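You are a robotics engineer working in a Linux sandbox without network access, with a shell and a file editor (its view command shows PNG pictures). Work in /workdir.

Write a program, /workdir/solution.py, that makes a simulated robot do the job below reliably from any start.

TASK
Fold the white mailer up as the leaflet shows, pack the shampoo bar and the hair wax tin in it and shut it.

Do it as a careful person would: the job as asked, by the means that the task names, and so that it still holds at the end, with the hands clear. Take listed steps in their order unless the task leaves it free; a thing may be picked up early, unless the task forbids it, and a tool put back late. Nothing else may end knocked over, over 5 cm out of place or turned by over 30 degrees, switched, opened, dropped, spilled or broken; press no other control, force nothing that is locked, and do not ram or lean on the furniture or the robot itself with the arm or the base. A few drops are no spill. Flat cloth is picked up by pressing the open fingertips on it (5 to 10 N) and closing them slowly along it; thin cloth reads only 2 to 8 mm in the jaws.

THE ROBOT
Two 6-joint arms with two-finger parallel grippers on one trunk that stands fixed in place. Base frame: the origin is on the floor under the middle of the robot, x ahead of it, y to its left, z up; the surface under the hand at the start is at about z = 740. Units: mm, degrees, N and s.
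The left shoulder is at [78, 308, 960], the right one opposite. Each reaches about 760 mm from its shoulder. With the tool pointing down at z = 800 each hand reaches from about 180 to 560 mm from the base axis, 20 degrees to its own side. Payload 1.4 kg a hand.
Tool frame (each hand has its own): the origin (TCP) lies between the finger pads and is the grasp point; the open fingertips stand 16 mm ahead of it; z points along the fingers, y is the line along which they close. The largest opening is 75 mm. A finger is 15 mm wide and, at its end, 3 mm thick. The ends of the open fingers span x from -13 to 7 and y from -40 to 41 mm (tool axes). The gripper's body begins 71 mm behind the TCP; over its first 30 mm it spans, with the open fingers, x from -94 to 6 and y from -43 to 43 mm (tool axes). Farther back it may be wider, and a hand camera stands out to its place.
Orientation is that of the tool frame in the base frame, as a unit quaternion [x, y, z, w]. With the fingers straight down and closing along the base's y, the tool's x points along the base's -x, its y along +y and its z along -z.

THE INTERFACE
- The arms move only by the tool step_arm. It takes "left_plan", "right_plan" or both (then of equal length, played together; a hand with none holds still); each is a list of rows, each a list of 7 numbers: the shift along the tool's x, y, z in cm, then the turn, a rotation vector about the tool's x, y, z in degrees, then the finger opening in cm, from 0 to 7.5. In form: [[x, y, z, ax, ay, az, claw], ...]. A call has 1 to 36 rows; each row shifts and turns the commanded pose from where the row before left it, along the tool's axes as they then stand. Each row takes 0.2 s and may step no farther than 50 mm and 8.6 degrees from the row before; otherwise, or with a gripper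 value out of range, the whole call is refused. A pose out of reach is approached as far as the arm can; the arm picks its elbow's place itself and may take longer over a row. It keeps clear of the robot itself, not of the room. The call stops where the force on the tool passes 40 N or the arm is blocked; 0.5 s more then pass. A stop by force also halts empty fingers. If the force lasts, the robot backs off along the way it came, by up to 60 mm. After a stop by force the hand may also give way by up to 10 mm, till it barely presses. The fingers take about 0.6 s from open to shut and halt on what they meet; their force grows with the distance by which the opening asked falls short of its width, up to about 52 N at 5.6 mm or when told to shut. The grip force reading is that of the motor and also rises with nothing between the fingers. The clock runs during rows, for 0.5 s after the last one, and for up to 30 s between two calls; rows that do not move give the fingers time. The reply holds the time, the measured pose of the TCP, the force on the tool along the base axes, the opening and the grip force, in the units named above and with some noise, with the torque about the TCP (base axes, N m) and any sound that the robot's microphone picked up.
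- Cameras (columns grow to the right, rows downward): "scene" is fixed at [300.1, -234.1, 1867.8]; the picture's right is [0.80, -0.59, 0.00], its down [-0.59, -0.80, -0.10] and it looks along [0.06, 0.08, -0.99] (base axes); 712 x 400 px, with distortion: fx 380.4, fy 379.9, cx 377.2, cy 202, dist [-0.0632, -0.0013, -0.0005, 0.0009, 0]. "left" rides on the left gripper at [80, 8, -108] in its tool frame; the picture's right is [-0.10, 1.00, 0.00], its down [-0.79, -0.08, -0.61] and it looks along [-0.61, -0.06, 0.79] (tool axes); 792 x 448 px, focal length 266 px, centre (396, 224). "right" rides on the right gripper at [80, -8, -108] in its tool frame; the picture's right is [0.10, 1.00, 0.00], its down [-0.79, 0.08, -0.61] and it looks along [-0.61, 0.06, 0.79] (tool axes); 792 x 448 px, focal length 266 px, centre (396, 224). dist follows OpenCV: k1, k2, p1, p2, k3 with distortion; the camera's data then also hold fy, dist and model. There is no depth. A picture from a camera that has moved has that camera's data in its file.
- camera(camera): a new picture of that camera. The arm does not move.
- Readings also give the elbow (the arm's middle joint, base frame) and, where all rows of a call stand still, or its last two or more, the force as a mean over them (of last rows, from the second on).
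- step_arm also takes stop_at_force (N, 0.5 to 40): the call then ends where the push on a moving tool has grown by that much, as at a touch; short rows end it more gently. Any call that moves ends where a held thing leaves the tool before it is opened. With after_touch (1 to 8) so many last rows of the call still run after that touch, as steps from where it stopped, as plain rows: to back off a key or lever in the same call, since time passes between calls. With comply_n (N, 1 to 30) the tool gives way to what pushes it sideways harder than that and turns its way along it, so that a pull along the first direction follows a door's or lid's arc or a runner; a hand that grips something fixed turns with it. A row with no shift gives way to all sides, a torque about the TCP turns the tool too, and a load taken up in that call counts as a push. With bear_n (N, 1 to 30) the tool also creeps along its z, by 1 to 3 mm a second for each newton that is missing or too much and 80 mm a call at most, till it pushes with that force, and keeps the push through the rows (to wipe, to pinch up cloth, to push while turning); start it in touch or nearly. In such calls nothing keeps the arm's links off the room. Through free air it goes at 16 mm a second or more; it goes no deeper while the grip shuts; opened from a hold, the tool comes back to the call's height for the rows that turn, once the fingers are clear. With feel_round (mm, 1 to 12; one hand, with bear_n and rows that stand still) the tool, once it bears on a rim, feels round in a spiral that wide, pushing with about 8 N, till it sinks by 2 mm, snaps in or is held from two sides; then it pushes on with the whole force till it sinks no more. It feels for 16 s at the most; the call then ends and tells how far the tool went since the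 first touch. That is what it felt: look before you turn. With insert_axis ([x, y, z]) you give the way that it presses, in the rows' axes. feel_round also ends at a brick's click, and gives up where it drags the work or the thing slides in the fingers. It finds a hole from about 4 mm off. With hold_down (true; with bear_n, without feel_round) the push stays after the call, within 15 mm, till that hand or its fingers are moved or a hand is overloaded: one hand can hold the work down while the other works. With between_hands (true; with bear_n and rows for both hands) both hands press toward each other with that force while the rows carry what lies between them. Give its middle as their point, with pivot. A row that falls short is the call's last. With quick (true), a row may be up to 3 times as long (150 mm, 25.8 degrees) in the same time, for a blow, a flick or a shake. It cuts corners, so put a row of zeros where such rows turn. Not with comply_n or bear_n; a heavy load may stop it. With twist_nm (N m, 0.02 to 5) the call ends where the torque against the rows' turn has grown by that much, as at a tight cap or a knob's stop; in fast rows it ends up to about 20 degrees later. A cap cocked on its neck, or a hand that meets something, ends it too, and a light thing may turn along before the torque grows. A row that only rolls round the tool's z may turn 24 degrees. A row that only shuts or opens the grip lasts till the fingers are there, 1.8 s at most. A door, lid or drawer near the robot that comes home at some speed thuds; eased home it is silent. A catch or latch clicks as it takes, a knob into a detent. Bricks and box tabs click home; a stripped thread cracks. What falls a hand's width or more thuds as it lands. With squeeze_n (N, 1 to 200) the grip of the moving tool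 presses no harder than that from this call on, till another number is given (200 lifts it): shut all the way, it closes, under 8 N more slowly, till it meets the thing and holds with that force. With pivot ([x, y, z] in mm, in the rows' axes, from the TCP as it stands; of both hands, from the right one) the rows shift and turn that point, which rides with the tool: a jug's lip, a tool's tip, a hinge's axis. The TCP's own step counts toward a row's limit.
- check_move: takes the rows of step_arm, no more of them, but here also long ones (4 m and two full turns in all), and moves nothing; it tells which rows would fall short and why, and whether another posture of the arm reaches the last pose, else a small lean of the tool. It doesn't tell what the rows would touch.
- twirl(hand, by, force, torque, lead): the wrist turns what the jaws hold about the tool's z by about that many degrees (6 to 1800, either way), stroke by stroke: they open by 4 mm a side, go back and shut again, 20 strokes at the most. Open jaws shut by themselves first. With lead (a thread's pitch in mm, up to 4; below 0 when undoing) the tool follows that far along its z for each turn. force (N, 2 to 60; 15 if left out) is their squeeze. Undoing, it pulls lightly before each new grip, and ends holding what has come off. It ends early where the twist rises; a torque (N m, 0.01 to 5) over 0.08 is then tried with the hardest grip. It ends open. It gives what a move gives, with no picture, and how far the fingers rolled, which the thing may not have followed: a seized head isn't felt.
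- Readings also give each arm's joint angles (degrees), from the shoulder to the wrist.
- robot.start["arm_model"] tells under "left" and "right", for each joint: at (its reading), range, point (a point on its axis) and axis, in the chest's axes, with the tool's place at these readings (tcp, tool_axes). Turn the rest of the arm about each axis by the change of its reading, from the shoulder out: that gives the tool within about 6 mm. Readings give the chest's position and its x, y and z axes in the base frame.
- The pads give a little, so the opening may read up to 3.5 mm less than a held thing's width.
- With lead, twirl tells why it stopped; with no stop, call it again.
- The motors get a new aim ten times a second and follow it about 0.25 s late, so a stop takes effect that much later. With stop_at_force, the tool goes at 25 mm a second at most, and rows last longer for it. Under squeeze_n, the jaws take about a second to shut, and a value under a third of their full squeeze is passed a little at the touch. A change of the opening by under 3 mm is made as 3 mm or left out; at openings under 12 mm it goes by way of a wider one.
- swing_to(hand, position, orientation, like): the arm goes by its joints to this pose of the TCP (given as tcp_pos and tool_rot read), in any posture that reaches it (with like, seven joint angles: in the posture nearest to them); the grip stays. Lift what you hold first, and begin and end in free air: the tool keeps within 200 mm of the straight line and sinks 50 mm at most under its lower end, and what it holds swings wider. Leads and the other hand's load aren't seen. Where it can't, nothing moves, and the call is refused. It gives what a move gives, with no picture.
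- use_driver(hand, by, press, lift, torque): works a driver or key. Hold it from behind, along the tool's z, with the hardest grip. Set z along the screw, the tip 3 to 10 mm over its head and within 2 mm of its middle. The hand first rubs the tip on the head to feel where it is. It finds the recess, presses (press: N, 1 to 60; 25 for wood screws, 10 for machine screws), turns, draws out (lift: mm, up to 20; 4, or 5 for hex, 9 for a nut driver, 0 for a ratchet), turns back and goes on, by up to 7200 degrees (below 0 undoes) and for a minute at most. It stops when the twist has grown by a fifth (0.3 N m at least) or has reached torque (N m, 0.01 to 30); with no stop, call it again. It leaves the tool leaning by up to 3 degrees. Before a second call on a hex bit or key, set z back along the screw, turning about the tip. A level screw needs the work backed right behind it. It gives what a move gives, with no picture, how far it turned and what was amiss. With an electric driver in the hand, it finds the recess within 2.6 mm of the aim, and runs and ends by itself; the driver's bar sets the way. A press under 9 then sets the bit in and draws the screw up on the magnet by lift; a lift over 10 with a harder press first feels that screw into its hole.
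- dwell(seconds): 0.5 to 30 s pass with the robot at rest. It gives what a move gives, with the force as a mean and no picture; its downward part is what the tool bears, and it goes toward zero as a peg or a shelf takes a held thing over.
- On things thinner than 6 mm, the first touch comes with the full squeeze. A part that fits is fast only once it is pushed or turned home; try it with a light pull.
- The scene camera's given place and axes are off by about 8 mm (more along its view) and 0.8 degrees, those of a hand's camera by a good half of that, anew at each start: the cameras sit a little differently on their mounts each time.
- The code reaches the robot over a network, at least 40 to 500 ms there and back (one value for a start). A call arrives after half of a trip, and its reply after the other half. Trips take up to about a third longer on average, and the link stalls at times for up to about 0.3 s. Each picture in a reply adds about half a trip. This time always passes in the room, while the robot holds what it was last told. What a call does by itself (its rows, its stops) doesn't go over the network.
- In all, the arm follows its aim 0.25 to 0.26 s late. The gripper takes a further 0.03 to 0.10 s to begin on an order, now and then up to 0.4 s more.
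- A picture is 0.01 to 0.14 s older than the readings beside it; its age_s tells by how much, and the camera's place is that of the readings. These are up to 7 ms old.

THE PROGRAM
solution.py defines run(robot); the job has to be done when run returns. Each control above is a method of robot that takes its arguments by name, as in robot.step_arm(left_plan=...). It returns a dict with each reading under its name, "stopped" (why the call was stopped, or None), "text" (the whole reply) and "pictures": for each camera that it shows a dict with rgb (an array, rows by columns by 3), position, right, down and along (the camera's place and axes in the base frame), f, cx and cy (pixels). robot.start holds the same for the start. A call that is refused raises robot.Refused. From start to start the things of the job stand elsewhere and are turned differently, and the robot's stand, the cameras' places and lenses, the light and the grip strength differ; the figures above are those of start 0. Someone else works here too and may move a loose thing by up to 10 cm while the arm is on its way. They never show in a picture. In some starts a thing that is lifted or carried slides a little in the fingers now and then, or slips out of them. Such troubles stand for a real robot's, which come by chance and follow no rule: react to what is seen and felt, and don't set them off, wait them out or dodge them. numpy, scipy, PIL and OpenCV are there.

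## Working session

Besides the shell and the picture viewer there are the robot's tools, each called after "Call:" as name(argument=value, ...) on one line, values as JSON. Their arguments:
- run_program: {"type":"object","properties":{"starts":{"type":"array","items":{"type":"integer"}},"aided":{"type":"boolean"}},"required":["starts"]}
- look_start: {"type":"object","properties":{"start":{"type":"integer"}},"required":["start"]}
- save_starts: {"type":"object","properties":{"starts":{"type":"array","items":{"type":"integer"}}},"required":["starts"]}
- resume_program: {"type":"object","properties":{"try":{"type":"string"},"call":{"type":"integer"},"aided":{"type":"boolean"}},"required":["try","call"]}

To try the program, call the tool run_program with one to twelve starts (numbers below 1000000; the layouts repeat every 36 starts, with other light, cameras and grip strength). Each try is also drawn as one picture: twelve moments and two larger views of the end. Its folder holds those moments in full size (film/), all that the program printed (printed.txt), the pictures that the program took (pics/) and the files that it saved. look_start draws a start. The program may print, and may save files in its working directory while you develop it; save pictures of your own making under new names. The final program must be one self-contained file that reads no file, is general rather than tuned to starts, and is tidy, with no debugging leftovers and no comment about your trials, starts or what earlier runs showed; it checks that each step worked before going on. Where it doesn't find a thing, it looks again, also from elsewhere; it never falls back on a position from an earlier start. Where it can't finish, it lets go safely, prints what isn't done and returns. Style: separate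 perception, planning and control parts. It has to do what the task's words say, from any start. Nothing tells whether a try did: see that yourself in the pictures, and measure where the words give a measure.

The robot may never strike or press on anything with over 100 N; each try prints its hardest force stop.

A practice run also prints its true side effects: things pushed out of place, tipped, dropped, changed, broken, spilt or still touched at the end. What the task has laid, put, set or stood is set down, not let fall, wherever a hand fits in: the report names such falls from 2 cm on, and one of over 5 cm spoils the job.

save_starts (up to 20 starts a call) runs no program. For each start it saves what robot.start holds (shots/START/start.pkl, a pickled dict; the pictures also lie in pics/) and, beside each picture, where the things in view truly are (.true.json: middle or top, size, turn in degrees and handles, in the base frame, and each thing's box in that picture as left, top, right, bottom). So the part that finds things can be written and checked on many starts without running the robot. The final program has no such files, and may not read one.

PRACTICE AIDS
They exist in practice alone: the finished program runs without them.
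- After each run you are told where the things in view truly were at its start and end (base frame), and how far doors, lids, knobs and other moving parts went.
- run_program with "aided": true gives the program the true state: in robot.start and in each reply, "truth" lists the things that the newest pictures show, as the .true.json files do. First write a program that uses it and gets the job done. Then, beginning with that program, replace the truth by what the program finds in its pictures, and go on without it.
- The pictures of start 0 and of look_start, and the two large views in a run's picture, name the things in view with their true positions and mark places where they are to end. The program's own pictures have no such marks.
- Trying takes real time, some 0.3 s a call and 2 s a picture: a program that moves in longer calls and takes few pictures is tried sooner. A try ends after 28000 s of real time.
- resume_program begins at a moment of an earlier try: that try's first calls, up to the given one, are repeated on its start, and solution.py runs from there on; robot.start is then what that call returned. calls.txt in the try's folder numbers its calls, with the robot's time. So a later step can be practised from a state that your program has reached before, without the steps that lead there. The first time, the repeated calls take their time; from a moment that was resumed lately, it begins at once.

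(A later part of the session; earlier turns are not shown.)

View /workdir/tmp/a.png

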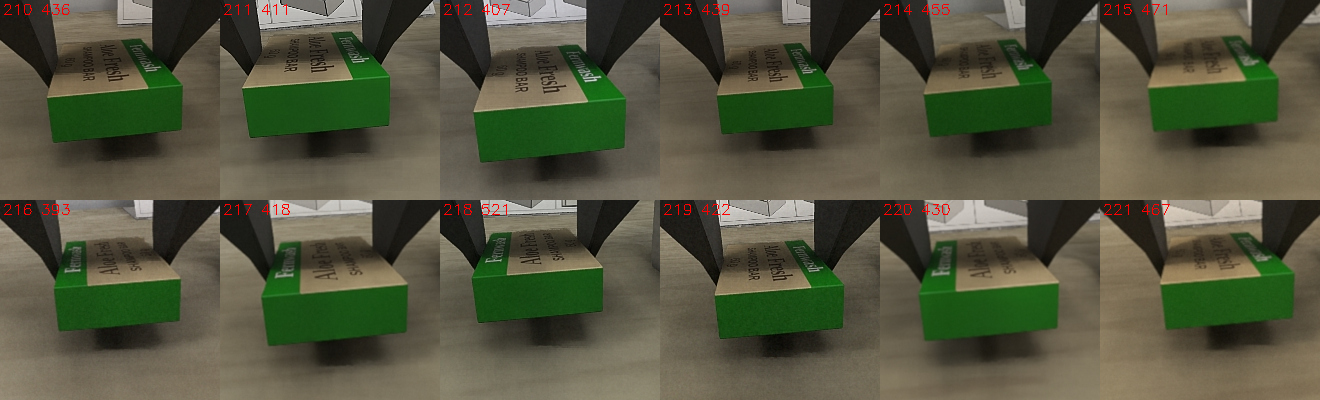

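```bash
cd /workdir && md5sum solution.py tmp/final_105.py && cat tmp/packed2.py && ls runs | tail -15 && cat runs/105_start229/printed.txt
```

```text
5a153ee95c916bdd50d68c47c18bb6ea  solution.py
5a153ee95c916bdd50d68c47c18bb6ea  tmp/final_105.py
import sys,glob,cv2,numpy as np,json
tiles=[]
for d in sorted(glob.glob('runs/%s_start*'%sys.argv[1])):
    num=lambda f:int(f.split('/')[-1].split('_')[0])
    fs=sorted(glob.glob(d+'/pics/*.png'),key=num)
    last=[f for f in fs if 'scene' in f]
    n0=num(last[-3]); n1=num(last[-1])
    row=[]
    for n,name in ((n0+1,'left'),(n0+2,'right'),(n1+1,'left')):
        f=d+'/pics/%03d_%s.png'%(n,name)
        c=json.load(open(f[:-4]+'.json')); im=cv2.imread(f)
        p=np.array([415,0,785])-np.array(c['position']); z=p@c['along']
        u,v=int(c['cx']+c['f']*(p@c['right'])/z),int(c['cy']+c['f']*(p@c['down'])/z)
        im=cv2.copyMakeBorder(im,110,110,110,110,0)
        row.append(im[v:v+220,u:u+220][::-1,::-1])
    t=np.hstack(row).copy(); cv2.putText(t,d.split('start')[-1],(4,18),0,0.6,(255,0,255),2); tiles.append(t)
while len(tiles)%2: tiles.append(0*tiles[0])
cv2.imwrite('tmp/a.png',np.vstack([np.hstack(tiles[i:i+2]) for i in range(0,len(tiles),2)]))
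104_start212
104_start218
104_start221
105_start222
105_start223
105_start224
105_start225
105_start226
105_start227
105_start228
105_start229
105_start230
105_start231
105_start232
105_start233
Trouble when trying to raise the front wall: a pose was out of reach.
Trouble when trying to raise the front wall: a pose was out of reach.
Trouble when trying to raise the front wall: a pose was out of reach.
Trouble when trying to raise the front wall: a pose was out of reach.
Trouble when trying to fold the left wall: a pose was out of reach.
Trouble when trying to fold the left wall: a pose was out of reach.
Trouble when trying to fold the left wall: a pose was out of reach.
Trouble when trying to fold the left wall: a pose was out of reach.
Trouble when trying to fold the left wall: a pose was out of reach.
Not done: fold the left wall; lean the lid back; fold the right wall; pack the thing on the left; pack the thing on the right; fold the tuck and the right wing; fold the left wing; shut the lid.
```

```bash
cd /workdir && cat dev/d_control.py
```

```text
# ---------------------------------------------------------------- control

class Arm:
    """One arm's command, and what has been learnt about how its soft, sticky joints follow it."""
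    STIFFNESS = 1000 * np.array([80, 80, 80, 11, 11.5, 10])
    CENTRE = np.array([350.0, 0.0, 800.0])
    FRICTION, SAG = slice(6, 12), slice(12, 18)
    SAG_SIGMA = np.radians(0.15)

    def __init__(self, chain):
        self.chain = chain
        self.x = np.r_[np.zeros(6), np.radians([0.25] * 6), np.zeros(6)]
        self.P = np.diag(np.r_[np.zeros(6), np.radians([0.07] * 6), [self.SAG_SIGMA] * 6] ** 2)
        self.command = self.q = self.way = self.aim = None

    def start_over(self, reading, aim):
        """Takes the place where the hand stands as its command, which is then known only roughly."""
        self.command, self.q, self.way, self.aim = reading.pose, reading.q, np.zeros(6), aim
        self.doubt(reading)

    def doubt(self, reading, shift=0.0):
        """Allows for the command being off by a little of each joint's angle, and by a shift (mm)."""
        spread = np.linalg.inv(self.lever(reading.pose)) @ self.chain.jacobian(reading.q) * np.radians(0.45)
        self.P[:6, :6] += spread @ spread.T + np.diag([shift] * 3 + [shift / 400] * 3) ** 2

    def lever(self, pose):
        """How a small shift and turn about CENTRE moves a pose."""
        A = np.eye(6)
        A[:3, 3:] = np.cross(np.eye(3), pose[:3, 3] - self.CENTRE).T
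        return A

    def command_for(self, pose, q, way, load):
        """What to ask of the joints so that they come to a pose, moving the given way and under a load."""
        lead = way * self.x[self.FRICTION] - self.x[self.SAG] + self.chain.jacobian(q).T @ load / self.STIFFNESS
        return self.chain.forward(q + lead) @ inv(self.chain.forward(q)) @ pose

    def advance(self, aim, command, q, way):
        keep = np.exp(-np.degrees(np.abs(q - self.q).max()) / 40)
        self.x[self.SAG] *= keep
        self.P[self.SAG] *= keep
        self.P[:, self.SAG] *= keep
        self.P[self.SAG, self.SAG] += (1 - keep ** 2) * self.SAG_SIGMA ** 2 * np.eye(6)
        self.aim, self.command, self.q, self.way = aim, command, q, way

    def learn(self, reading, in_the_open=False):
        """Learns from where the free hand has come to rest. Near the work, a large error means that it touches."""
        J = self.chain.jacobian(reading.q)
        H = np.hstack([self.lever(reading.pose), -J * self.way, J])
        off = np.r_[reading.pose[:3, 3] - self.command[:3, 3], logr(reading.pose[:3, :3] @ self.command[:3, :3].T)]
        residual = off - H @ self.x
        noise = np.radians(0.08 + 0.15 * (1 - np.abs(self.way)))
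        S = H @ self.P @ H.T + (J * noise ** 2) @ J.T + np.diag([0.02] * 3 + [1e-6] * 3)
        if residual @ np.linalg.solve(S, residual) > 60:
            if in_the_open:
                self.doubt(reading, np.linalg.norm(residual[:3]) + 400 * np.linalg.norm(residual[3:]))
                self.learn(reading)
            return
        gain = self.P @ H.T @ np.linalg.inv(S)
        self.x += gain @ residual
        self.P -= gain @ H @ self.P
        R = rotv(self.x[3:6])
        self.command = hom(R, self.x[:3] + self.CENTRE - R @ self.CENTRE) @ self.command
        self.x[:6] = 0


class Rig:
    """The arms and cameras, moved and read in true poses."""

    def __init__(self, robot):
        self.robot = robot
        self.chains = {h: Chain(robot.start, h) for h in HANDS}
        self.belief = Belief(self.chains)
        self.arms = {h: Arm(self.chains[h]) for h in HANDS}
        self.clicked, self.tints = False, {}
        self.last_views = {camera: deque(maxlen=3) for camera in CAMERAS}
        self.take(robot.start)
        for hand in HANDS:
            self.arms[hand].start_over(self.readings[hand], Aim(self.tool(hand), self.readings[hand].opening))

    def take(self, reply):
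        self.readings = {h: Reading(reply, h) for h in HANDS}
        self.clicked |= 'heard: click' in reply.get('text', '')

    def tool(self, hand):
        """Where the hand is."""
        return self.belief.tool(hand, self.readings[hand].pose, self.readings[hand].q)

    def aim(self, hand):
        return self.arms[hand].aim

    def bears(self, hand, force):
        """Whether a hand is meant to press down harder than that, and does."""
        return min(-self.aim(hand).load[2], self.readings[hand].force[2]) > force

    def look(self, camera):
        view = View(camera, self.robot.camera(camera=camera)['pictures'][camera], self.readings)
        if camera not in self.tints:
            self.tints[camera] = view.wood_tint()
        view.balance(self.tints[camera])
        if camera in HANDS:
            self.belief.wander(camera)
        self.last_views[camera].append(view)
        return view

    def wait(self, seconds):
        self.take(self.robot.dwell(seconds=seconds))

    def next_row(self, hand, last, aim):
        """The row that leads on to an aim, and the state after it: aim, command, joint angles, their way."""
        _, command, q, way = last
        pose, q_new, _ = self.belief.reading_for(hand, aim.pose, q)
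        way = np.clip(way + np.degrees(q_new - q) / 0.1, -1, 1)
        D = inv(command) @ self.arms[hand].command_for(pose, q_new, way, aim.load)
        spin = logr(D[:3, :3])
        spin *= min(1, np.radians(8.5) / (np.linalg.norm(spin) + 1e-12))
        shift = D[:3, 3] * min(1, 49 / (np.linalg.norm(D[:3, 3]) + 1e-12))
        row = [float(v) for v in (*shift / 10, *np.degrees(spin), np.clip(aim.opening, 0, 75) / 10)]
        return row, (aim, command @ hom(rotv(spin), shift), q_new, way)

    def rows(self, paths, step, swing):
        """Cuts paths of equal length into short steps: for each hand a list of rows with the states after them."""
        rows = {h: [(None, (a.aim, a.command, a.q, a.way))] for h, a in self.arms.items() if h in paths}
        for goals in zip(*paths.values()):
            legs = {h: (rows[h][-1][1][0], goal) for h, goal in zip(paths, goals)}
            n = 1
            for begin, goal in legs.values():
                far, turned = apart(begin.pose, goal.pose)
                n = max(n, far / step, turned / swing, np.abs(goal.load - begin.load)[:3].max() / 1.5)
            n = int(np.ceil(n))
            for h, (begin, goal) in legs.items():
                for i in range(n):
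                    rows[h].append(self.next_row(h, rows[h][-1][1], begin.toward(goal, (i + 1) / n)))
        return {h: r[1:] for h, r in rows.items()}

    def send(self, rows, options):
        """One call to the arms; returns the number of rows that ran, why it was stopped, and how far it fell short."""
        try:
            reply = self.robot.step_arm(**{h + '_plan': [row for row, _ in r] for h, r in rows.items()}, **options)
        except self.robot.Refused as refusal:
            raise Trouble(f'a move was refused: {refusal}') from refusal
        holders = [h for h in HANDS if h not in rows and self.bears(h, 14)]
        self.take(reply)
        stopped = reply['stopped']
        if not stopped and not all(self.bears(hand, 7) for hand in holders):
            stopped = 'the hand that holds the work down went slack'
        shortfalls = re.findall(r'(left|right) hand out of reach.*?row (\d+).*?short by ([\d.]+) mm', reply['text'])
        ends = [row for _, row, _ in shortfalls] + re.findall(r'row (\d+)', stopped or '')
        done = min(len(next(iter(rows.values()))), *map(int, ends), 36)
        short = {h: float(mm) for h, _, mm in shortfalls}
        for hand, r in rows.items():
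            arm, (aim, command, q, way) = self.arms[hand], r[done - 1][1]
            if hand in short:
                before = r[done - 2][1][1] if done > 1 else arm.command
                command = blend(command, before, min(1, short[hand] / (apart(command, before)[0] + 1e-6)))
                arm.doubt(self.readings[hand], short[hand] / 2)
            arm.advance(aim, command, q, way)
        if stopped:
            for hand, arm in self.arms.items():
                arm.start_over(self.readings[hand], Aim(self.tool(hand), arm.aim.opening))
        return done, stopped, max(short.values(), default=0)

    def play(self, paths, step=20.0, swing=6.0, rest=0, free=False, carrying=False, **options):
        """Takes the hands through lists of aims of equal length. Free hands learn from where they come to rest.
        While a hand holds the work down, the move is taken up again after one stop."""
        rows = self.rows(paths, step, swing)
        if free:
            options['squeeze_n'] = 30
        for r in rows.values():
            r += [([0.0] * 6 + r[-1][0][6:], r[-1][1])] * (rest + free)
        resting = {h: arm.aim for h, arm in self.arms.items() if h not in paths}
        patience = int(any(arm.aim.load.any() for arm in self.arms.values()))
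        while len(next(iter(rows.values()))):
            done, stopped, short = self.send({h: r[:36] for h, r in rows.items()}, options)
            if short > 12:
                raise Trouble('a pose was out of reach')
            patience -= bool(stopped) and 'held thing left' not in stopped
            if stopped and (carrying or patience < 0):
                raise Trouble(stopped)
            if stopped:
                for hand, aim in resting.items():
                    self.move(hand, aim)
            rows = {h: r[done - bool(stopped):] for h, r in rows.items()}
            if stopped or short:
                rows = self.rows({h: [state[0] for _, state in r] for h, r in rows.items()}, step, swing)
        if free:
            for hand in paths:
                self.arms[hand].learn(self.readings[hand], apply(self.tool(hand), TIP)[2] > TABLE + 170)

    def move(self, hand, *aims, **options):
        self.play({hand: aims}, **options)

    def travel(self, **paths):
        """Moves free hands at a good pace."""
        self.play(paths, step=40, swing=8, free=True)

    def place(self, hand, *aims, within=1.0, **options):
        """Moves a free hand, and corrects it till its fingertips are that near (mm) to the last aim."""
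        self.move(hand, *aims, free=True, **options)
        for _ in range(3):
            if np.linalg.norm(apply(self.tool(hand), TIP) - apply(aims[-1].pose, TIP)) < within:
                break
            self.arms[hand].q = self.readings[hand].q
            self.move(hand, aims[-1], free=True)

    def compliance(self, hand):
        """How far (mm) the fingertips give for each newton, as a matrix."""
        J = self.chains[hand].jacobian(self.arms[hand].q)
        J = J[:3] + np.cross(J[3:].T, self.aim(hand).pose[:3, :3] @ TIP).T
        return (J / Arm.STIFFNESS) @ J.T


class Bench:
    """Handling of the mailer, in its own frame."""

    def __init__(self, rig):
        self.rig, self.belief = rig, rig.belief

    def frame(self):
        return self.belief.frame()

    def angle(self, panel):
        return self.belief.angles()[panel]

    def axis(self, direction):
        """The level axis of the mailer that is nearest to a direction of the base frame."""
        local = self.frame()[:3, :3].T @ direction
        return max((X, -X, Y, -Y), key=lambda a: a @ local)

    def aim(self, hand):
        return self.rig.aim(hand).within(inv(self.frame()))

    def tip(self, hand, tip=TIP):
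        return apply(inv(self.frame()) @ self.rig.tool(hand), tip)

    def move(self, hand, *aims, **options):
        self.rig.move(hand, *[a.within(self.frame()) for a in aims], **options)

    def place(self, hand, *aims, **options):
        self.rig.place(hand, *[a.within(self.frame()) for a in aims], **options)

    def park(self, *hands, at=(330, 340, 180)):
        """Takes open hands to their own sides, where their cameras overlook the table."""
        points = {h: np.array(at) * [1, SIDE[h], 1] + TABLE * UP for h in hands}
        self.rig.travel(**{h: [from_above(self.rig.chains[h], points[h], 75, 10, 0, SIDE[h] * 20)] for h in hands})

    def withdraw(self):
        """Takes the load off both hands, opens them a little and brings them away from the work."""
        for hand in HANDS:
            here = Aim(self.rig.tool(hand), self.rig.readings[hand].opening)
            opened = here.opened(min(here.opening + 16, 75))
            away = opened.backed(60)
            high = from_above(self.rig.chains[hand], [*away.pose[:2, 3], TABLE + 245], opened.opening, 12)
            near_work = np.linalg.norm(self.tip(hand)[:2]) < 280
            way_out = [away, away.toward(high, 0.3).shifted(40 * UP), high] if near_work else [opened.shifted(30 * UP)]
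            for aim in (here, opened, *way_out):
                with contextlib.suppress(Trouble):
                    self.rig.move(hand, aim, rest=1)
            for height in (255, 180)[not near_work:]:
                with contextlib.suppress(Trouble):
                    self.park(hand, at=(330, 340, height))

    def glance(self, *cameras, slid=1.5, **bent):
        """Updates the mailer's pose and creases from new pictures; 'bent' gives the likely angles of fresh folds."""
        views = [self.rig.look(camera) for camera in cameras]
        prior = self.belief.loosen(slid, slid / 2, slid / 1.5).expect(6, **bent).copy()
        rebent = prior.copy()
        fit = self.belief.rebend(views, rebent, self.belief.see(views), bent)
        held = any(self.rig.aim(hand).load.any() for hand in HANDS)
        if fit.denies(0.4, 80) if held else fit.denies(0.55):
            views = views if 'scene' in cameras else [self.rig.look('scene'), *views]
            fit = self.belief.find_again(views, [prior, rebent] if bent else [prior])
            if not fit.confirms(0.7):
                self.belief.x, self.belief.P = prior.x, prior.P
                raise Trouble('the mailer does not look as it should')
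        return fit

    def choose(self, *shapes):
        """Looks with all cameras, and goes by that of several sets of crease angles which fits best."""
        views = [self.rig.look(camera) for camera in CAMERAS]
        self.belief.take_best(views, [self.belief.copy().loosen(2, 1, 1).expect(6, **shape) for shape in shapes])

    def approach(self, hand, *aims, within=1.0):
        """Brings a hand to where it is to begin, looks from there and sets it right."""
        self.move(hand, *aims, step=30, free=True)
        for _ in range(3):
            before = self.frame() @ aims[-1].pose
            self.glance(hand)
            if apart(before, self.frame() @ aims[-1].pose)[0] < 12:
                return self.place(hand, aims[-1], within=within)
            self.move(hand, self.aim(hand).backed(40), aims[-1].backed(40), aims[-1], free=True)
        raise Trouble('the mailer keeps moving')

    def hold(self, hand, R, point, *via, force=20.0):
        """Presses the shut fingers on the floor panel."""
        touch = tip_at(R, [*point, CARD])
        self.approach(hand, *via, touch.shifted(12 * UP), within=1.5)
        self.move(hand, touch.pushing(-3 * UP), touch.pushing(-force * UP), step=4)

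    def let_go(self, hand, *via):
        eased = self.aim(hand).backed(0)
        self.move(hand, eased, eased.shifted(12 * UP), step=6)
        self.move(hand, *via, free=True)

    def pinch(self, hand, grip, squeeze=30):
        """Shuts the fingers on a panel."""
        self.move(hand, grip.opened(0), squeeze_n=squeeze, rest=4)
        for _ in range(3):
            if self.rig.readings[hand].opening > 1.1 * CARD:
                self.rig.wait(0.5)
        if self.rig.readings[hand].opening < CARD / 3:
            raise Trouble('the card is not between the fingers')

    def release(self, hand, back=45, up=40):
        """Lets go of a panel that is between the fingers."""
        eased = self.aim(hand).backed(0)
        self.move(hand, eased, eased.opened(30), rest=2)
        self.move(hand, eased.opened(30).backed(back), eased.opened(30).backed(back).shifted(up * UP), free=True)

    def bend(self, hand, stroke, first, peak, moment, first_moment=0.0):
        """Pushes a panel round till the fingertip tells that it is at the peak; returns that angle and the moment."""
        self.move(hand, *stroke.aims(first, peak, first_moment, moment), step=8)
        for _ in range(6):
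            angle = stroke.angle_at(self.tip(hand), peak)
            if angle > peak - 1.5 or moment > 15 * stroke.radius:
                break
            push = self.frame()[:3, :3] @ panel_axes(stroke.panel, stroke.state(peak))[1]
            force = 0.8 * np.radians(peak - angle) * stroke.radius / (push @ self.rig.compliance(hand) @ push)
            moment += np.clip(force, 0.5, 2.5) * stroke.radius
            self.move(hand, stroke.aim(peak, moment))
        return stroke.angle_at(self.tip(hand), peak), moment

    def follow(self, hand, *aims, most=4.0):
        """Goes from aim to aim against something that yields, adding the force that it takes to keep up."""
        R, extra = self.frame()[:3, :3], np.zeros(3)
        for aim in aims:
            for _ in range(3):
                self.move(hand, Aim(aim.pose, aim.opening, aim.load + aim.pushing(extra).load), step=6, rest=1)
                behind = apply(aim.pose, TIP) - self.tip(hand)
                extra = extra + 0.7 * R.T @ np.linalg.solve(self.rig.compliance(hand) + 0.5 * np.eye(3), R @ behind)
                extra *= min(1, most / (np.linalg.norm(extra) + 1e-9))
                if np.linalg.norm(behind[1:]) < 3.5:
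                    break

    def drag(self, goal, near_edge, force=6.0):
        """Slides the flat blank some way toward a goal under one fingertip of each hand."""
        rig = self.rig
        frames, tracks = plan_drag(rig.chains, self.frame(), goal, near_edge)
        aims = {h: [from_above(rig.chains[h], point) for point in tracks[h]] for h in HANDS}
        rig.travel(**{h: [aims[h][0].shifted(70 * UP)] for h in HANDS})
        self.glance(*HANDS, slid=0.3)
        if apart(frames[0], self.frame())[0] > 10:
            return
        rig.play({h: [aims[h][0].shifted(10 * UP)] for h in HANDS}, free=True)
        rig.play({h: [aims[h][0].pushing(-2 * UP), aims[h][0].pushing(-force * UP)] for h in HANDS}, step=4)
        held = [apply(inv(self.frame()) @ rig.tool(h), TIP) for h in HANDS]
        ways = {h: [unit(way) for way in np.gradient(tracks[h], axis=0)] for h in HANDS}
        rig.play({h: [aim.pushing(force * (0.6 * way - UP)) for aim, way in zip(aims[h], ways[h])] for h in HANDS},
                 step=10, swing=4, rest=1)
        tips = [apply(rig.tool(h), TIP) for h in HANDS]
        pose, local = (hom(frame(UP, a - b), (a + b) / 2) for a, b in (tips, held))
        self.belief.move_box(pose @ inv(local), 8, 4)
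        here = {h: Aim(rig.tool(h), 0) for h in HANDS}
        rig.play({h: [here[h].shifted(3 * UP), here[h].shifted(20 * UP), here[h].shifted(80 * UP)] for h in HANDS}, free=True)
        self.glance(*CAMERAS)
```

```bash
cd /workdir && cat dev/e_job.py
```

```text
# ---------------------------------------------------------------- the job

class Job(Bench):
    """The steps of the job. Each goes by what is seen of the mailer, so it can be begun again."""
    LOOKOUTS = [(330, 340, 180), (380, 230, 260), (400, 470, 260)]

    def __init__(self, rig):
        super().__init__(rig)
        self.near_edge = self.leaflet = None
        self.things = {}

    # ---- getting to know the table

    def look_out(self):
        """Takes both hands to one lookout after another."""
        for place in self.LOOKOUTS:
            self.park(*HANDS, at=place)
            yield

    def find_blank(self):
        for _ in self.look_out():
            views = [self.rig.look(camera) for camera in CAMERAS]
            found = {view: TableMap(Sight(view, self.belief)).find_blank() for view in views}
            views.sort(key=found.get, reverse=True)
            guess = self.belief.copy().move_box(level_pose(*found[views[0]][1:]), 30, 5)
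            if guess.see(views, 3).confirms(0.75):
                self.belief.x, self.belief.P = guess.x, guess.P
                return
        raise Trouble('the mailer was not found')

    def calibrate(self, *outlooks):
        """Learns the errors of each arm from pictures of the flat blank."""
        for hand in HANDS:
            for outlook in outlooks:
                middle = apply(self.frame(), BLANK_MIDDLE / 2)
                self.rig.travel(**{hand: [overlook(self.rig.chains[hand], hand, middle, *outlook)]})
                self.glance(hand, slid=0)
            self.belief.see_fingertips(self.rig.last_views[hand])
            self.park(hand)

    def survey(self):
        self.find_blank()
        self.calibrate((60, 150, 0, 0, -35), (30, 100, 15, 0, 35))
        self.near_edge, self.leaflet = free_table(TableMap(Sight(self.rig.look('scene'), self.belief)), self.frame())
        self.things = dict(zip(HANDS, sorted((BAR, TIN), key=lambda thing: -self.locate(thing)[1])))

    # ---- handling the things

    def sight(self, thing, *cameras, ground=TABLE):
        """x, y and yaw of a thing, or None. The cameras look in turn till one has a good view of it."""
        score, place = 0.45, None
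        for camera in cameras:
            fit, where = thing.find(Sight(self.rig.look(camera), self.belief), ground)
            if fit > score:
                score, place = fit, np.array(where)
            if score > 0.66:
                break
        return place

    def locate(self, thing):
        hand = next((h for h in HANDS if self.things.get(h) is thing), 'left')
        for _ in self.look_out():
            if (place := self.sight(thing, hand, 'scene', OTHER[hand])) is not None:
                return place
        raise Trouble(f'the {thing.name} was not found')

    def is_holding(self, hand):
        return self.rig.aim(hand).opening == 0 and abs(self.rig.readings[hand].opening - Thing.WIDTH + 1.5) < 4.5

    def carry(self, hand, *aims, **options):
        self.rig.move(hand, *[aim.opened(0) for aim in aims], carrying=True, **options)
        if not self.is_holding(hand):
            raise Trouble('the thing is not between the fingers')

    def pick(self, hand, place, leans, short=0.0):
        """Takes up the hand's thing, so far short of its middle.
        Returns the grip's lean and tilt, or None where the arm can't do it so."""
        rig, thing = self.rig, self.things[hand]
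        rig.travel(**{hand: [overlook(rig.chains[hand], hand, place, 50, 120)]})
        if (seen := self.sight(thing, hand, 'scene')) is not None:
            place = seen
        for _ in range(4):
            if not (plan := plan_grip(rig.chains[hand], hand, thing, place, leans)):
                return None
            rig.travel(**{hand: [grip_at(place, *plan).backed(55)]})
            before, place = place, self.sight(thing, hand)
            if place is None:
                raise Trouble(f'the {thing.name} is no longer where it was')
            turned = (place[2] - before[2] + 90) % 180 - 90
            if np.linalg.norm((place - before)[:2]) < 15 and abs(turned) < 12:
                break
        else:
            raise Trouble(f'the {thing.name} keeps moving')
        heading = plan[0] + turned
        grip = grip_at(place, heading, *plan[1:]).shifted(-short * turn(UP, heading)[:, 0])
        rig.place(hand, grip.backed(30), within=2)
        rig.move(hand, grip, step=10, free=True)
        rig.move(hand, grip.opened(0), squeeze_n=12, rest=6)
        self.carry(hand, grip, rest=3)
        self.carry(hand, grip.shifted(18 * UP).pushing(UP), step=8)
        return plan[1:]

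    def set_aside(self, hand, lean, tilt=0.0):
        """Sets down what the hand holds, out of the way and where it is easy to take up again."""
        down = aside(hand, lean, tilt)
        self.carry(hand, down.shifted(18 * UP).pushing(UP), step=15)
        self.carry(hand, down, step=5)
        self.rig.move(hand, down, rest=3)
        self.rig.move(hand, down.backed(60), free=True)
        self.park(hand)

    def slide(self, hand, force=6.0):
        """Tows the hand's thing under the shut fingers, from where they can't grip it toward where they can."""
        rig, thing = self.rig, self.things[hand]
        touch, way = plan_tow(rig.chains[hand], hand, thing, self.locate(thing))
        rig.travel(**{hand: [touch.shifted(70 * UP)]})
        rig.place(hand, touch.shifted(12 * UP), within=2)
        towing = touch.pushing(force * (0.4 * unit(way) - UP))
        rig.move(hand, touch.pushing(-force * UP), towing, towing.shifted(way), step=6, rest=1)
        rig.move(hand, touch.shifted(way + 3 * UP), touch.shifted(way + 70 * UP), free=True)
        self.park(hand)

    def shift(self, hand, place):
        """Brings the hand's thing to its spot at the side, or at least nearer to it."""
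        if held := self.pick(hand, place, (-25, -12, 0, 12, 24, 35, 42)):
            self.set_aside(hand, *held)
        else:
            self.slide(hand)

    def make_room(self, hand):
        for _ in range(4):
            place = self.locate(self.things[hand])
            if SIDE[hand] * place[1] > 435:
                return
            self.shift(hand, place)
        raise Trouble(f'the {self.things[hand].name} is still in the way')

    def local(self, place):
        """A place on the table as x and y in the mailer's frame."""
        return apply(inv(self.frame()), [*place[:2], TABLE])[:2]

    def holds(self, place):
        return (np.abs(self.local(place)) < [95, 65]).all()

    def fetch(self, hand, beside):
        """Brings the hand's thing next to the mailer; returns how far toward the back it sits in the fingers.
        The lid keeps the hand from going far back, so the long thing is gripped short of its middle."""
        thing = self.things[hand]
        for _ in range(4):
            if not self.pick(hand, self.locate(thing), [35], 0 if thing.circular else 9):
                self.shift(hand, self.locate(thing))
                continue
            self.carry(hand, beside.within(self.frame()), step=15)
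            self.glance('scene', OTHER[hand], slid=0.5)
            place = self.sight(thing, hand, ground=TABLE + 21)
            offset = 0.0 if place is None else self.local(place)[1] - self.tip(hand)[1]
            if (-14 if thing.circular else -5) < offset < 15:
                return offset
            self.set_aside(hand, 35)
        raise Trouble(f'the {thing.name} could not be gripped well')

    def put_in(self, hand):
        """Lays the hand's thing in the far half of the mailer."""
        s = SIDE[hand]
        level = grip_at((s * 33, 5), 90, 35, ground=CARD).pushing(UP)
        beside = level.shifted([-s * 215, -19, 18])
        spare = np.clip(0.8 * self.fetch(hand, beside), 0, 8)
        down = level.shifted(-spare * Y).within(about(Y, -s * 14, np.array([s * 7, 0, CARD])))
        over = down.shifted([s * 2, -6, 72])
        path = [beside.shifted(35 * UP), over.shifted([-s * 130, -12, 0]), over.shifted(-12 * Y), over]
        self.carry(hand, *[aim.within(self.frame()) for aim in path], step=15)
        self.carry(hand, *[aim.within(self.frame()) for aim in (down.shifted([s * 2, -4, 40]), down.backed(0))], step=6)
        opened = down.backed(0).opened(61)
        self.move(hand, opened, rest=3)
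        way_out = [opened.shifted([s * 2, -12, 30]), *[aim.backed(0).opened(61) for aim in path[2:0:-1]]]
        self.move(hand, *way_out, step=10, free=True)
        self.park(hand)

    def tow_back(self, thing, x):
        """Tows a thing in the mailer toward the back wall under a fingertip, while the other hand holds the mailer."""
        hand, out = ('right', X) if x > 0 else ('left', -X)
        held = self.press_wall(OTHER[hand], -out)
        touch = tip_at(turn(Y, out[0] * 12) @ hand_axes(Y, 35, -Y), [x, -8, CARD + thing.height])
        above = touch.shifted(-4 * Y + 65 * UP)
        self.approach(hand, above.shifted(110 * out), above, within=2)
        towing = touch.pushing(6 * (0.4 * Y - UP))
        self.move(hand, touch.shifted(8 * UP), touch.pushing(-6 * UP), towing, towing.shifted(14 * Y), step=6, rest=1)
        self.let_go(hand, above, above.shifted(110 * out))
        self.let_go(OTHER[hand], held.backed(70))
        self.park(*HANDS)

    def pack(self, hand):
        """Packs the hand's thing, clear of where the tuck comes down."""
        thing = self.things[hand]
        if not self.holds(self.locate(thing)):
            self.put_in(hand)
        for _ in range(2):
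            self.glance(*CAMERAS)
            place = self.sight(thing, hand, 'scene', OTHER[hand], ground=TABLE + CARD)
            if place is not None and not self.holds(place):
                raise Trouble(f'the {thing.name} did not stay in the mailer')
            if place is None or self.local(place)[1] - thing.length / 2 > -46:
                return
            self.tow_back(thing, self.local(place)[0])

    # ---- front and back walls, with the lid to one side of the robot

    def centre_blank(self):
        x = min(max(405, self.near_edge + 95), self.leaflet - 225)
        goal = level_pose(x, 0, 179 if abs(yaw_of(self.frame())) > 90 else 1)
        for _ in range(7):
            far, turned = apart(self.frame(), goal)
            if far < 15 and turned < 4.5:
                self.park(*HANDS)
                return self.calibrate((90, 55, 25, 20, 45), (70, 55, 25, -20, -45), (50, 60, 0, 0, 0))
            self.drag(goal, self.near_edge)
        raise Trouble('the blank would not slide into place')

    def prise(self, hand, R, push):
        """Lifts the tuck's edge by friction against one finger, so far that the lid keeps a little of the bend."""
        edge = np.array([0, 265.7, -CARD / 2])
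        tip = finger_tip(R, 70, Y)
        at = tip_at(R, on_panel('tuck', edge, {}), 70, tip)
        self.approach(hand, at.shifted(14 * Y + 50 * UP), at.shifted(8 * Y + 12 * UP))
        self.move(hand, at.shifted(6 * Y + UP), at.shifted(6 * Y).pushing(-3 * UP, tip),
                  at.pushing(-2 * Y - 3 * UP, tip), at.pushing(-push * Y - 2 * UP, tip), step=3)
        path = []
        for angle in np.linspace(0, 25, 8)[1:]:
            strain = min(angle / 18, 1)
            state = {'back': angle, 'lid': 12 * strain, 'tuck': 4 * strain}
            place = on_panel('tuck', edge, state)
            chord = unit(place - 51.5 * Y)
            aim = tip_at(rotv(0.7 * logr(panel_poses(state)['tuck'][:3, :3])) @ R, place, 70, tip)
            path.append(aim.pushing(-push * chord + 2.0 * strain * unit(UP - chord * chord[2]), tip))
        self.move(hand, *path, step=6)
        self.move(hand, *path[-2::-1], at.shifted(4 * UP), at.shifted(20 * Y + 20 * UP), step=10)
        self.glance(hand, lid=5)

    def get_under(self, hand, stroke, edge, look=True):
        """Slides the shut fingers under a raised edge."""
        out = np.array([*PANELS[stroke.panel][2], 0.0])
        under = tip_at(stroke.axes(0), [*stroke.point[:2], 1.5])
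        before = under.shifted((edge - stroke.point @ out) * out)
        self.move(hand, before.shifted(30 * out + 32 * UP), step=30, rest=2 * look, free=True)
        (self.approach if look else self.place)(hand, before.shifted(14 * out + 6 * UP))
        self.move(hand, before.shifted(8 * out), under, step=4)

    def set_upright(self, hand, stroke, angle, moment):
        """Holds a wall far past upright till it only springs back to upright."""
        for seconds in (7, 12, 20):
            _, moment = self.bend(hand, stroke, angle, 151, moment)
            self.rig.wait(seconds)
            self.move(hand, *stroke.aims(151, 62, moment, 0), step=10)
            self.glance(hand, 'scene', **{stroke.panel: 84})
            angle, moment = 62, min(moment, 300)
            if not 55 < self.angle(stroke.panel) < 81:
                break
        if self.angle(stroke.panel) < 76:
            raise Trouble(f'the {stroke.panel} wall does not stand')

    def sides(self):
        """The hand on the lid's side, the other hand, and the mailer's axis that points to the robot."""
        hand = 'right' if self.axis(-Y) @ Y > 0 else 'left'
        return hand, OTHER[hand], self.axis(-X)

    def inside_axes(self, near):
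        """Tool axes for a hand between the front and back walls; near the robot it has less room to lean."""
        return hand_axes(-near, np.interp(self.frame()[0, 3], [350, 390], [12, 25]), near)

    def raise_back(self):
        pusher, holder, near = self.sides()
        R = hand_axes(Y, 52, near)
        self.hold(holder, R, (0, -25), tip_at(R, [0, -70, 70]), force=22)

        def axes(angle):
            return hand_axes(-Y, np.interp(angle, [30, 75, 110], [46, 55, 48]), near)

        def far(angle):
            """The finger bears on the tuck, and moves in on it as the lid bends."""
            return Stroke('back', 196 - 14 * ramp(angle, 5, 38), 0, axes, {})

        stroke = Stroke('back', 50, 0, axes, {})
        if self.angle('back') < 40:
            for push in (4.5, 5.5, 6.5):
                if on_panel('tuck', 265 * Y, self.belief.angles())[2] < 9:
                    self.prise(pusher, hand_axes(-Y, 7, near), push)
            self.get_under(pusher, far(0), 265.7)
            self.move(pusher, *[far(angle).aim(angle, 300 * ramp(angle, 2, 20)) for angle in range(6, 109, 6)], step=12)
            self.move(pusher, *far(108).aims(108, 74, 300, 0), step=15)
            self.move(pusher, stroke.aim(74), step=12)
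            self.belief.expect(6, lid=8).expect(5, backearL=-5, backearR=-5)
            self.set_upright(pusher, stroke, 74, 130)
        else:
            first = self.angle('back') - 20
            self.approach(pusher, stroke.aim(first).shifted(120 * Y), stroke.aim(first))
            self.set_upright(pusher, stroke, first, 130)
        self.move(pusher, self.aim(pusher).shifted(60 * Y), free=True)
        self.let_go(holder, tip_at(R, [0, -70, 70]))
        self.glance(*CAMERAS)

    def raise_front(self):
        holder, pusher, near = self.sides()
< truncated lines 305-442 >
... pressed = self.aim(holder)
        eased = pressed.backed(0).pushing(-2 * UP)
        self.approach(hand, tip_at(axes(0), 238 * out - 15 * Y + 28 * UP), within=3)
        if angle < 16:
            self.move(holder, eased, eased.backed(0).within(about(-out[0] * Y, 7, -83 * out)).shifted(4 * UP), step=8)
            self.get_under(hand, far, 209.8, look=False)
            self.move(holder, eased, pressed, step=8)
            self.belief.expect(2, **{'outer' + tag: max(angle, 5), 'inner' + tag: 3})
            self.glance(hand, slid=2.5)
        else:
            self.move(hand, far.aim(10))
        self.move(hand, *far.aims(5, 20, 0, 150), *far.aims(20, 93, 150, 130), step=12)

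    def roll_over(self, hand, tag, out, sprung=0.0):
        """One finger bears the outer wall while the other rolls the inner wall over.
        A rolled wall that has sprung outward by so many degrees is first stood up again."""
        outer, top, inner = (name + tag for name in ('outer', 'top', 'inner'))

        def rolled(angle, anchored=1.0, radius=32, moment=130):
            bent = min(angle - 8, 92)
            state = {outer: 90, top: bent, inner: angle - bent}
            point = on_panel(inner, out * (151.1 + radius) - CARD / 2 * UP, state)
            lean = min(0.47 * (180 - angle), 57)
            opening = (84.7 - point @ out) / np.cos(np.radians(lean)) if angle > 60 else 62
            aim = tip_at(astride(out, lean), point, opening, finger_tip(astride(out, lean), opening, -out))
            force = panel_axes(inner, state)[1] * moment / np.interp(angle, [90, 100], [radius + 7, radius])
            lacking = 190 - np.cross(point - 83.2 * out, force) @ np.cross(out, UP)
            return aim.pushing(force - anchored * out * max(lacking / 30, 4))

        if sprung:
            path = [rolled(115, u, 32, 0).opened(75).within(about(out[0] * Y, (1 - u) * sprung, 83.2 * out))
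                    for u in np.linspace(0, 1, 5)]
            ready = path[0].backed(0).shifted(20 * Y + 8 * UP)
            self.approach(hand, ready.shifted(70 * out + 70 * UP), ready.shifted(45 * out + 15 * UP), within=2)
            self.move(hand, *path, step=8)
        else:
            self.move(hand, rolled(16, 0, 36, 60), rolled(30, 0), rolled(45, 0), rolled(60, 0), rolled(60), step=8)
        self.move(hand, *[rolled(angle) for angle in range(115 if sprung else 65, 161, 5)], step=6)

    def lock_wall(self, hand, out):
        """Pinches the rolled wall shut and brings its tabs into the slots of the floor."""
        def pinching(lean):
            tip = finger_tip(astride(out, lean), min(self.rig.readings[hand].opening, 22), out)
            return tip_at(astride(out, lean), 84.7 * out + 32 * UP, 0, tip).pushing(-3 * out)

        for _ in range(6):
            self.move(hand, pinching(-3), pinching(7), squeeze_n=18, swing=2, rest=1)
            if self.rig.readings[hand].opening < 11.5:
                break
        if self.rig.readings[hand].opening < 4.5:
            raise Trouble('the wall is not between the fingers')
        self.draw_down(hand, out, tip_at(astride(out, 0), 80 * out + 32 * UP))
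        self.release(hand, 65)
        self.belief.expect(1.5, back=90, **dict.fromkeys(side_wall(hand), 90))
        for force, x in ((24, 79.0), (28, 76.5)):
            self.let_go(hand, self.press_wall(hand, out, force, x).backed(70))

    def draw_down(self, hand, out, pinch):
        """Draws the inner wall down into its slots under fingers that slide on it; their squeeze sets how hard.
        Set askew, the fingers stand wider and keep better to a light squeeze."""
        askew = pinch.within(about(UP, -13 * out[0], pinch.pose[:3, 3]))
        for grip, squeeze, push in ((pinch, 7, 13), (pinch, 13, 24), (askew, 10, 26), (askew, 8, 26), (askew, 16, 31)):
            if grip is askew:
                self.move(hand, self.aim(hand).backed(0), askew.opened(19), rest=2)
            self.move(hand, grip, squeeze_n=squeeze, rest=4 if grip is askew else 2)
            self.move(hand, grip.pushing(-push * UP), rest=1)
            if self.rig.clicked:
                return

    def press_wall(self, hand, out, force=22, x=79.5):
        """Presses a fingertip on top of a finished side wall; the farther in, the more it drives the tabs home."""
        touch = tip_at(turn(Y, out[0] * 30) @ hand_axes(Y, 30, -Y), x * out + 8 * Y + 64 * UP)
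        self.approach(hand, touch.backed(30), touch.shifted(8 * UP), within=1.5)
        self.move(hand, touch.pushing(-3 * UP), touch.pushing(-force * UP), step=4)
        return touch

    def fold_side(self, hand):
        tag, out = hand[0].upper(), -SIDE[hand] * X
        self.face_front(40, 10)
        self.take_front(OTHER[hand])
        self.glance(hand, 'scene')
        outer, top, inner = map(self.angle, side_wall(hand)[:3])
        if outer > 78:
            around = tip_at(astride(out, 0), 75 * out + 32 * UP, 45)
            self.approach(hand, around.backed(65).shifted(50 * UP), around.backed(65), within=2)
            self.move(hand, around, step=10)
        elif top + inner > 70:
            self.roll_over(hand, tag, out, 90 - outer)
        else:
            if outer < 16:
                self.fold_ears(hand, tag, out)
            self.raise_side(hand, tag, out)
            self.roll_over(hand, tag, out)
        self.lock_wall(hand, out)
        self.release(OTHER[hand])
        self.park(*HANDS)
        if not self.rig.clicked:
            self.choose({}, *wall_shapes(hand)[:-1])
            if outer <= 78 or self.angle('outer' + tag) < 84:
                raise Trouble(f'the {hand} wall did not click into its slots')
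        self.rig.clicked = False
        self.belief.lock(*side_wall(hand))
        self.glance(*CAMERAS)

    # ---- the lid

    def crease(self, hand, out, panel, point, lid, peak, seconds):
        """Takes a flap of the lid between the fingers and turns it to a peak, and the lid to an angle."""
        angles = self.belief.angles()

        def state(u):
            return {'lid': angles['lid'] + (lid - angles['lid']) * u ** 1.5, panel: angles[panel] + u * (peak - angles[panel])}

        def grip(u):
            bent = {**angles, **state(u)}
            R = panel_poses(bent)[panel][:3, :3] @ frame(-out - 0.64 * Y, -Y)
            return tip_at(R, on_panel(panel, point, bent))

        self.approach(hand, grip(0).opened(30).backed(60), within=4)
        angles = self.belief.angles()
        self.place(hand, grip(0).opened(30), within=2)
        self.pinch(hand, grip(0))
        self.move(hand, *[grip(u) for u in np.linspace(0, 1, 10)[1:]])
        self.rig.wait(seconds)
        self.move(hand, grip(0.78), grip(0.55))
        self.release(hand, 50, 0)
        self.glance(hand, 'scene', **state(0.55))

    def push_lid_back(self, hand, out, peak, seconds):
        """Holds the lid back at a peak by a fingertip under the tuck, so that it stays farther open."""
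        angles = self.belief.angles()

        def under(lid, moment=0.0):
            state = {**angles, 'lid': lid}
            R = from_side(out, 76, -8, np.clip(lid + angles['tuck'], 10, 88))
            aim = tip_at(R, on_panel('tuck', 50 * out + 236 * Y + 4 * UP, state))
            return aim.pushing(-panel_axes('tuck', state)[1] * moment / 100)

        ready = under(angles['lid'] + 6)
        self.approach(hand, ready.backed(120).shifted(30 * UP), ready.backed(50), within=2)
        self.place(hand, ready, within=2)
        self.move(hand, *[under(lid, 200) for lid in np.linspace(angles['lid'] - 8, peak, 8)], step=12)
        self.rig.wait(seconds)
        way_back = [under(lid) for lid in np.linspace(peak, angles['lid'] / 3 + 8, 5)]
        self.move(hand, *way_back, way_back[-1].backed(90), step=12, free=True)
        self.glance(hand, 'scene', lid=0)

    def lean_lid_back(self):
        """Makes room for the left wrist over the front wall."""
        if self.angle('lid') > 3:
            self.take_front('right', 38)
            self.push_lid_back('left', -X, -24, 4)
            self.release('right')
            self.park(*HANDS)
            self.glance(*CAMERAS)
        if self.angle('lid') > 6:
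            raise Trouble('the lid still leans forward')

    def fold_wing(self, hand, wing, out, peak):
        if self.angle(wing) < 20:
            self.crease(hand, out, wing, 94 * out + 165 * Y, self.angle('lid'), 55, 0.5)
        angles = self.belief.angles()

        def axes(angle):
            return from_side(out, *[np.interp(angle, [20, 90, 160], v) for v in ([62, 68, 75], [-5, -20, -36], [90, 85, 85])])

        def yielding(angle):
            return {'lid': angles['lid'] + np.interp(angle, [25, 55, 90, 160], [0, 6, 2, -5])}

        stroke, begin = Stroke(wing, 40, 158, axes, angles, yielding), max(angles[wing], 55)
        ready = stroke.aim(angles[wing] - 16)
        self.place(hand, ready.shifted(50 * out + 10 * UP), ready, step=30, within=2)
        self.move(hand, *stroke.aims(angles[wing], begin, 0, 100), step=8)
        _, moment = self.bend(hand, stroke, begin, peak, 100, 100)
        self.rig.wait(7)
        self.move(hand, *stroke.aims(peak, 92, moment, 0), step=10)
        away = self.aim(hand).backed(0)
        self.move(hand, away.shifted(25 * out), away.shifted(70 * out + 10 * UP), free=True)
        self.glance(hand, 'scene', lid=angles['lid'], **{wing: 90})

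    def fold_flaps(self, hand):
        """Folds in the wing on the hand's side, and before it the tuck if that is still to do."""
        wing, out = 'wing' + hand[0].upper(), -SIDE[hand] * X
        self.take_front(OTHER[hand], 38)
        self.glance(hand, 'scene')
        if self.angle('tuck') < 45:
            self.crease(hand, out, 'tuck', 36 * out + 226 * Y, -32, 108, 7)
        for peak in (149, 158, 165):
            if self.angle(wing) < 84:
                self.fold_wing(hand, wing, out, peak)
        self.release(OTHER[hand])
        self.park(*HANDS)
        self.glance(*CAMERAS)
        if self.angle('tuck') < 45 or self.angle(wing) < 80:
            raise Trouble('a flap of the lid is not folded in')

    def tuck_in(self, hand, out):
        """The rear fingertip drives the lid; as it slides toward the hinge, the front one wedges the tuck in."""
        if self.angle('lid') > 32:
            self.push_lid_back(hand, out, -50, 7)
        if self.angle('tuck') < 45:
            self.crease(hand, out, 'tuck', 45 * out + 236 * Y, -32, 100, 12)
        at, begin = partial(fork, out, self.belief.angles()), self.angle('lid')
        lean = np.interp(begin, [8, 25], [-8, -26])
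        first, over = at(begin - 7, lean, 89, 0, 75), at(30, -31, 88)
        self.place(hand, first.shifted(5 * UP + 140 * out), first, step=30, within=2)
        self.follow(hand, at(begin, lean - 5, 89, 90, 75), over.opened(75), over)
        self.follow(hand, at(32, -11, 86), at(36, -6, 75), at(40, -1, 65), at(42, 3, 56, opening=47))
        self.follow(hand, *[at(lid, max(lid - 42, 5), 52, opening=40) for lid in (43, 48, 53)])
        self.follow(hand, at(58, 16, 48, opening=44), at(64, 22, 48, opening=44))
        self.follow(hand, at(67, 22, 64), at(73, 22, 77), at(82, 22, 79))

    def shut_lid(self, hand):
        out = -SIDE[hand] * X
        touch = self.press_wall(OTHER[hand], -out)
        self.glance(hand, 'scene')
        at = partial(fork, out, self.belief.angles())
        if self.angle('lid') < 72 or self.angle('tuck') < 75:
            self.tuck_in(hand, out)
        else:
            self.place(hand, at(67, 22, 79, 0).backed(100), at(67, 22, 79, 0), within=2)
        self.move(hand, at(90, 22, 79, 250), step=6)
        for moment in (650, 1300):
            self.move(hand, at(90, 22, 79, moment), step=6)
            if home := self.tip(hand)[2] < apply(self.aim(hand).pose, TIP)[2] + 1:
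                break
        self.rig.wait(8)
        clear = self.aim(hand).backed(0).shifted(12 * UP).opened(75)
        self.let_go(hand, clear, clear.backed(70))
        self.let_go(OTHER[hand], touch.backed(70))
        self.park(*HANDS)
        self.belief.expect(2, wingL=90, wingR=90)
        self.choose({'lid': 91, 'tuck': 88}, *OPEN_LIDS)
        if not home or self.angle('lid') < 78 or self.angle('tuck') < 75:
            raise Trouble('the lid is not shut')

    # ---- the whole

    def steps(self):
        """What each step does, the step, and for when it goes wrong: the creases to look at, and their likely angles."""
        def side(hand):
            creases = ['back', 'front', *side_wall(hand)]
            return f'fold the {hand} wall', partial(self.fold_side, hand), creases, wall_shapes(hand)

        return [
            ('survey the table', self.survey),
            *[(f'make room on the {hand}', partial(self.make_room, hand)) for hand in HANDS],
            ('slide the blank into place', self.centre_blank),
            ('raise the back wall', self.raise_back, ['back', 'lid']),
            ('raise the front wall', self.raise_front, ['back', 'front']),
            ('turn the mailer', self.face_front, ['front']),
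            side('left'),
            ('lean the lid back', self.lean_lid_back, ['lid']),
            side('right'),
            *[(f'pack the thing on the {hand}', partial(self.pack, hand)) for hand in HANDS],
            ('fold the tuck and the right wing', partial(self.fold_flaps, 'right'), ['lid', 'tuck', 'wingR']),
            ('fold the left wing', partial(self.fold_flaps, 'left'), ['lid', 'wingL']),
            ('shut the lid', partial(self.shut_lid, 'left'), ['lid', 'tuck', 'wingL', 'wingR'], OPEN_LIDS),
        ]

    def break_off(self):
        """Sets down what is being carried and takes the hands away."""
        for hand in filter(self.is_holding, HANDS):
            with contextlib.suppress(Trouble):
                if np.abs(self.tip(hand)[:2]).max() < 150:
                    high = self.aim(hand).shifted((95 - self.tip(hand)[2]) * UP)
                    self.move(hand, high, high.shifted(-SIDE[hand] * 200 * X), step=15)
                self.set_aside(hand, 35)
        self.withdraw()

    def attempt(self, what, step, creases=(), shapes=()):
        """Tries a step up to five times; tells whether it is done."""
        for tries in range(5):
            try:
                if tries and self.things:
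                    self.glance(*CAMERAS, slid=4, **{name: self.angle(name) for name in creases})
                if tries and shapes:
                    self.choose({}, *shapes)
                step()
                return True
            except Trouble as trouble:
                print(f'Trouble when trying to {what}: {trouble}.')
                self.break_off()
        return False


def run(robot):
    job = Job(Rig(robot))
    steps = job.steps()
    for i, step in enumerate(steps):
        if not job.attempt(*step):
            print('Not done: ' + '; '.join(what for what, *_ in steps[i:]) + '.')
            return
    print('The mailer is folded, packed and shut.')
```

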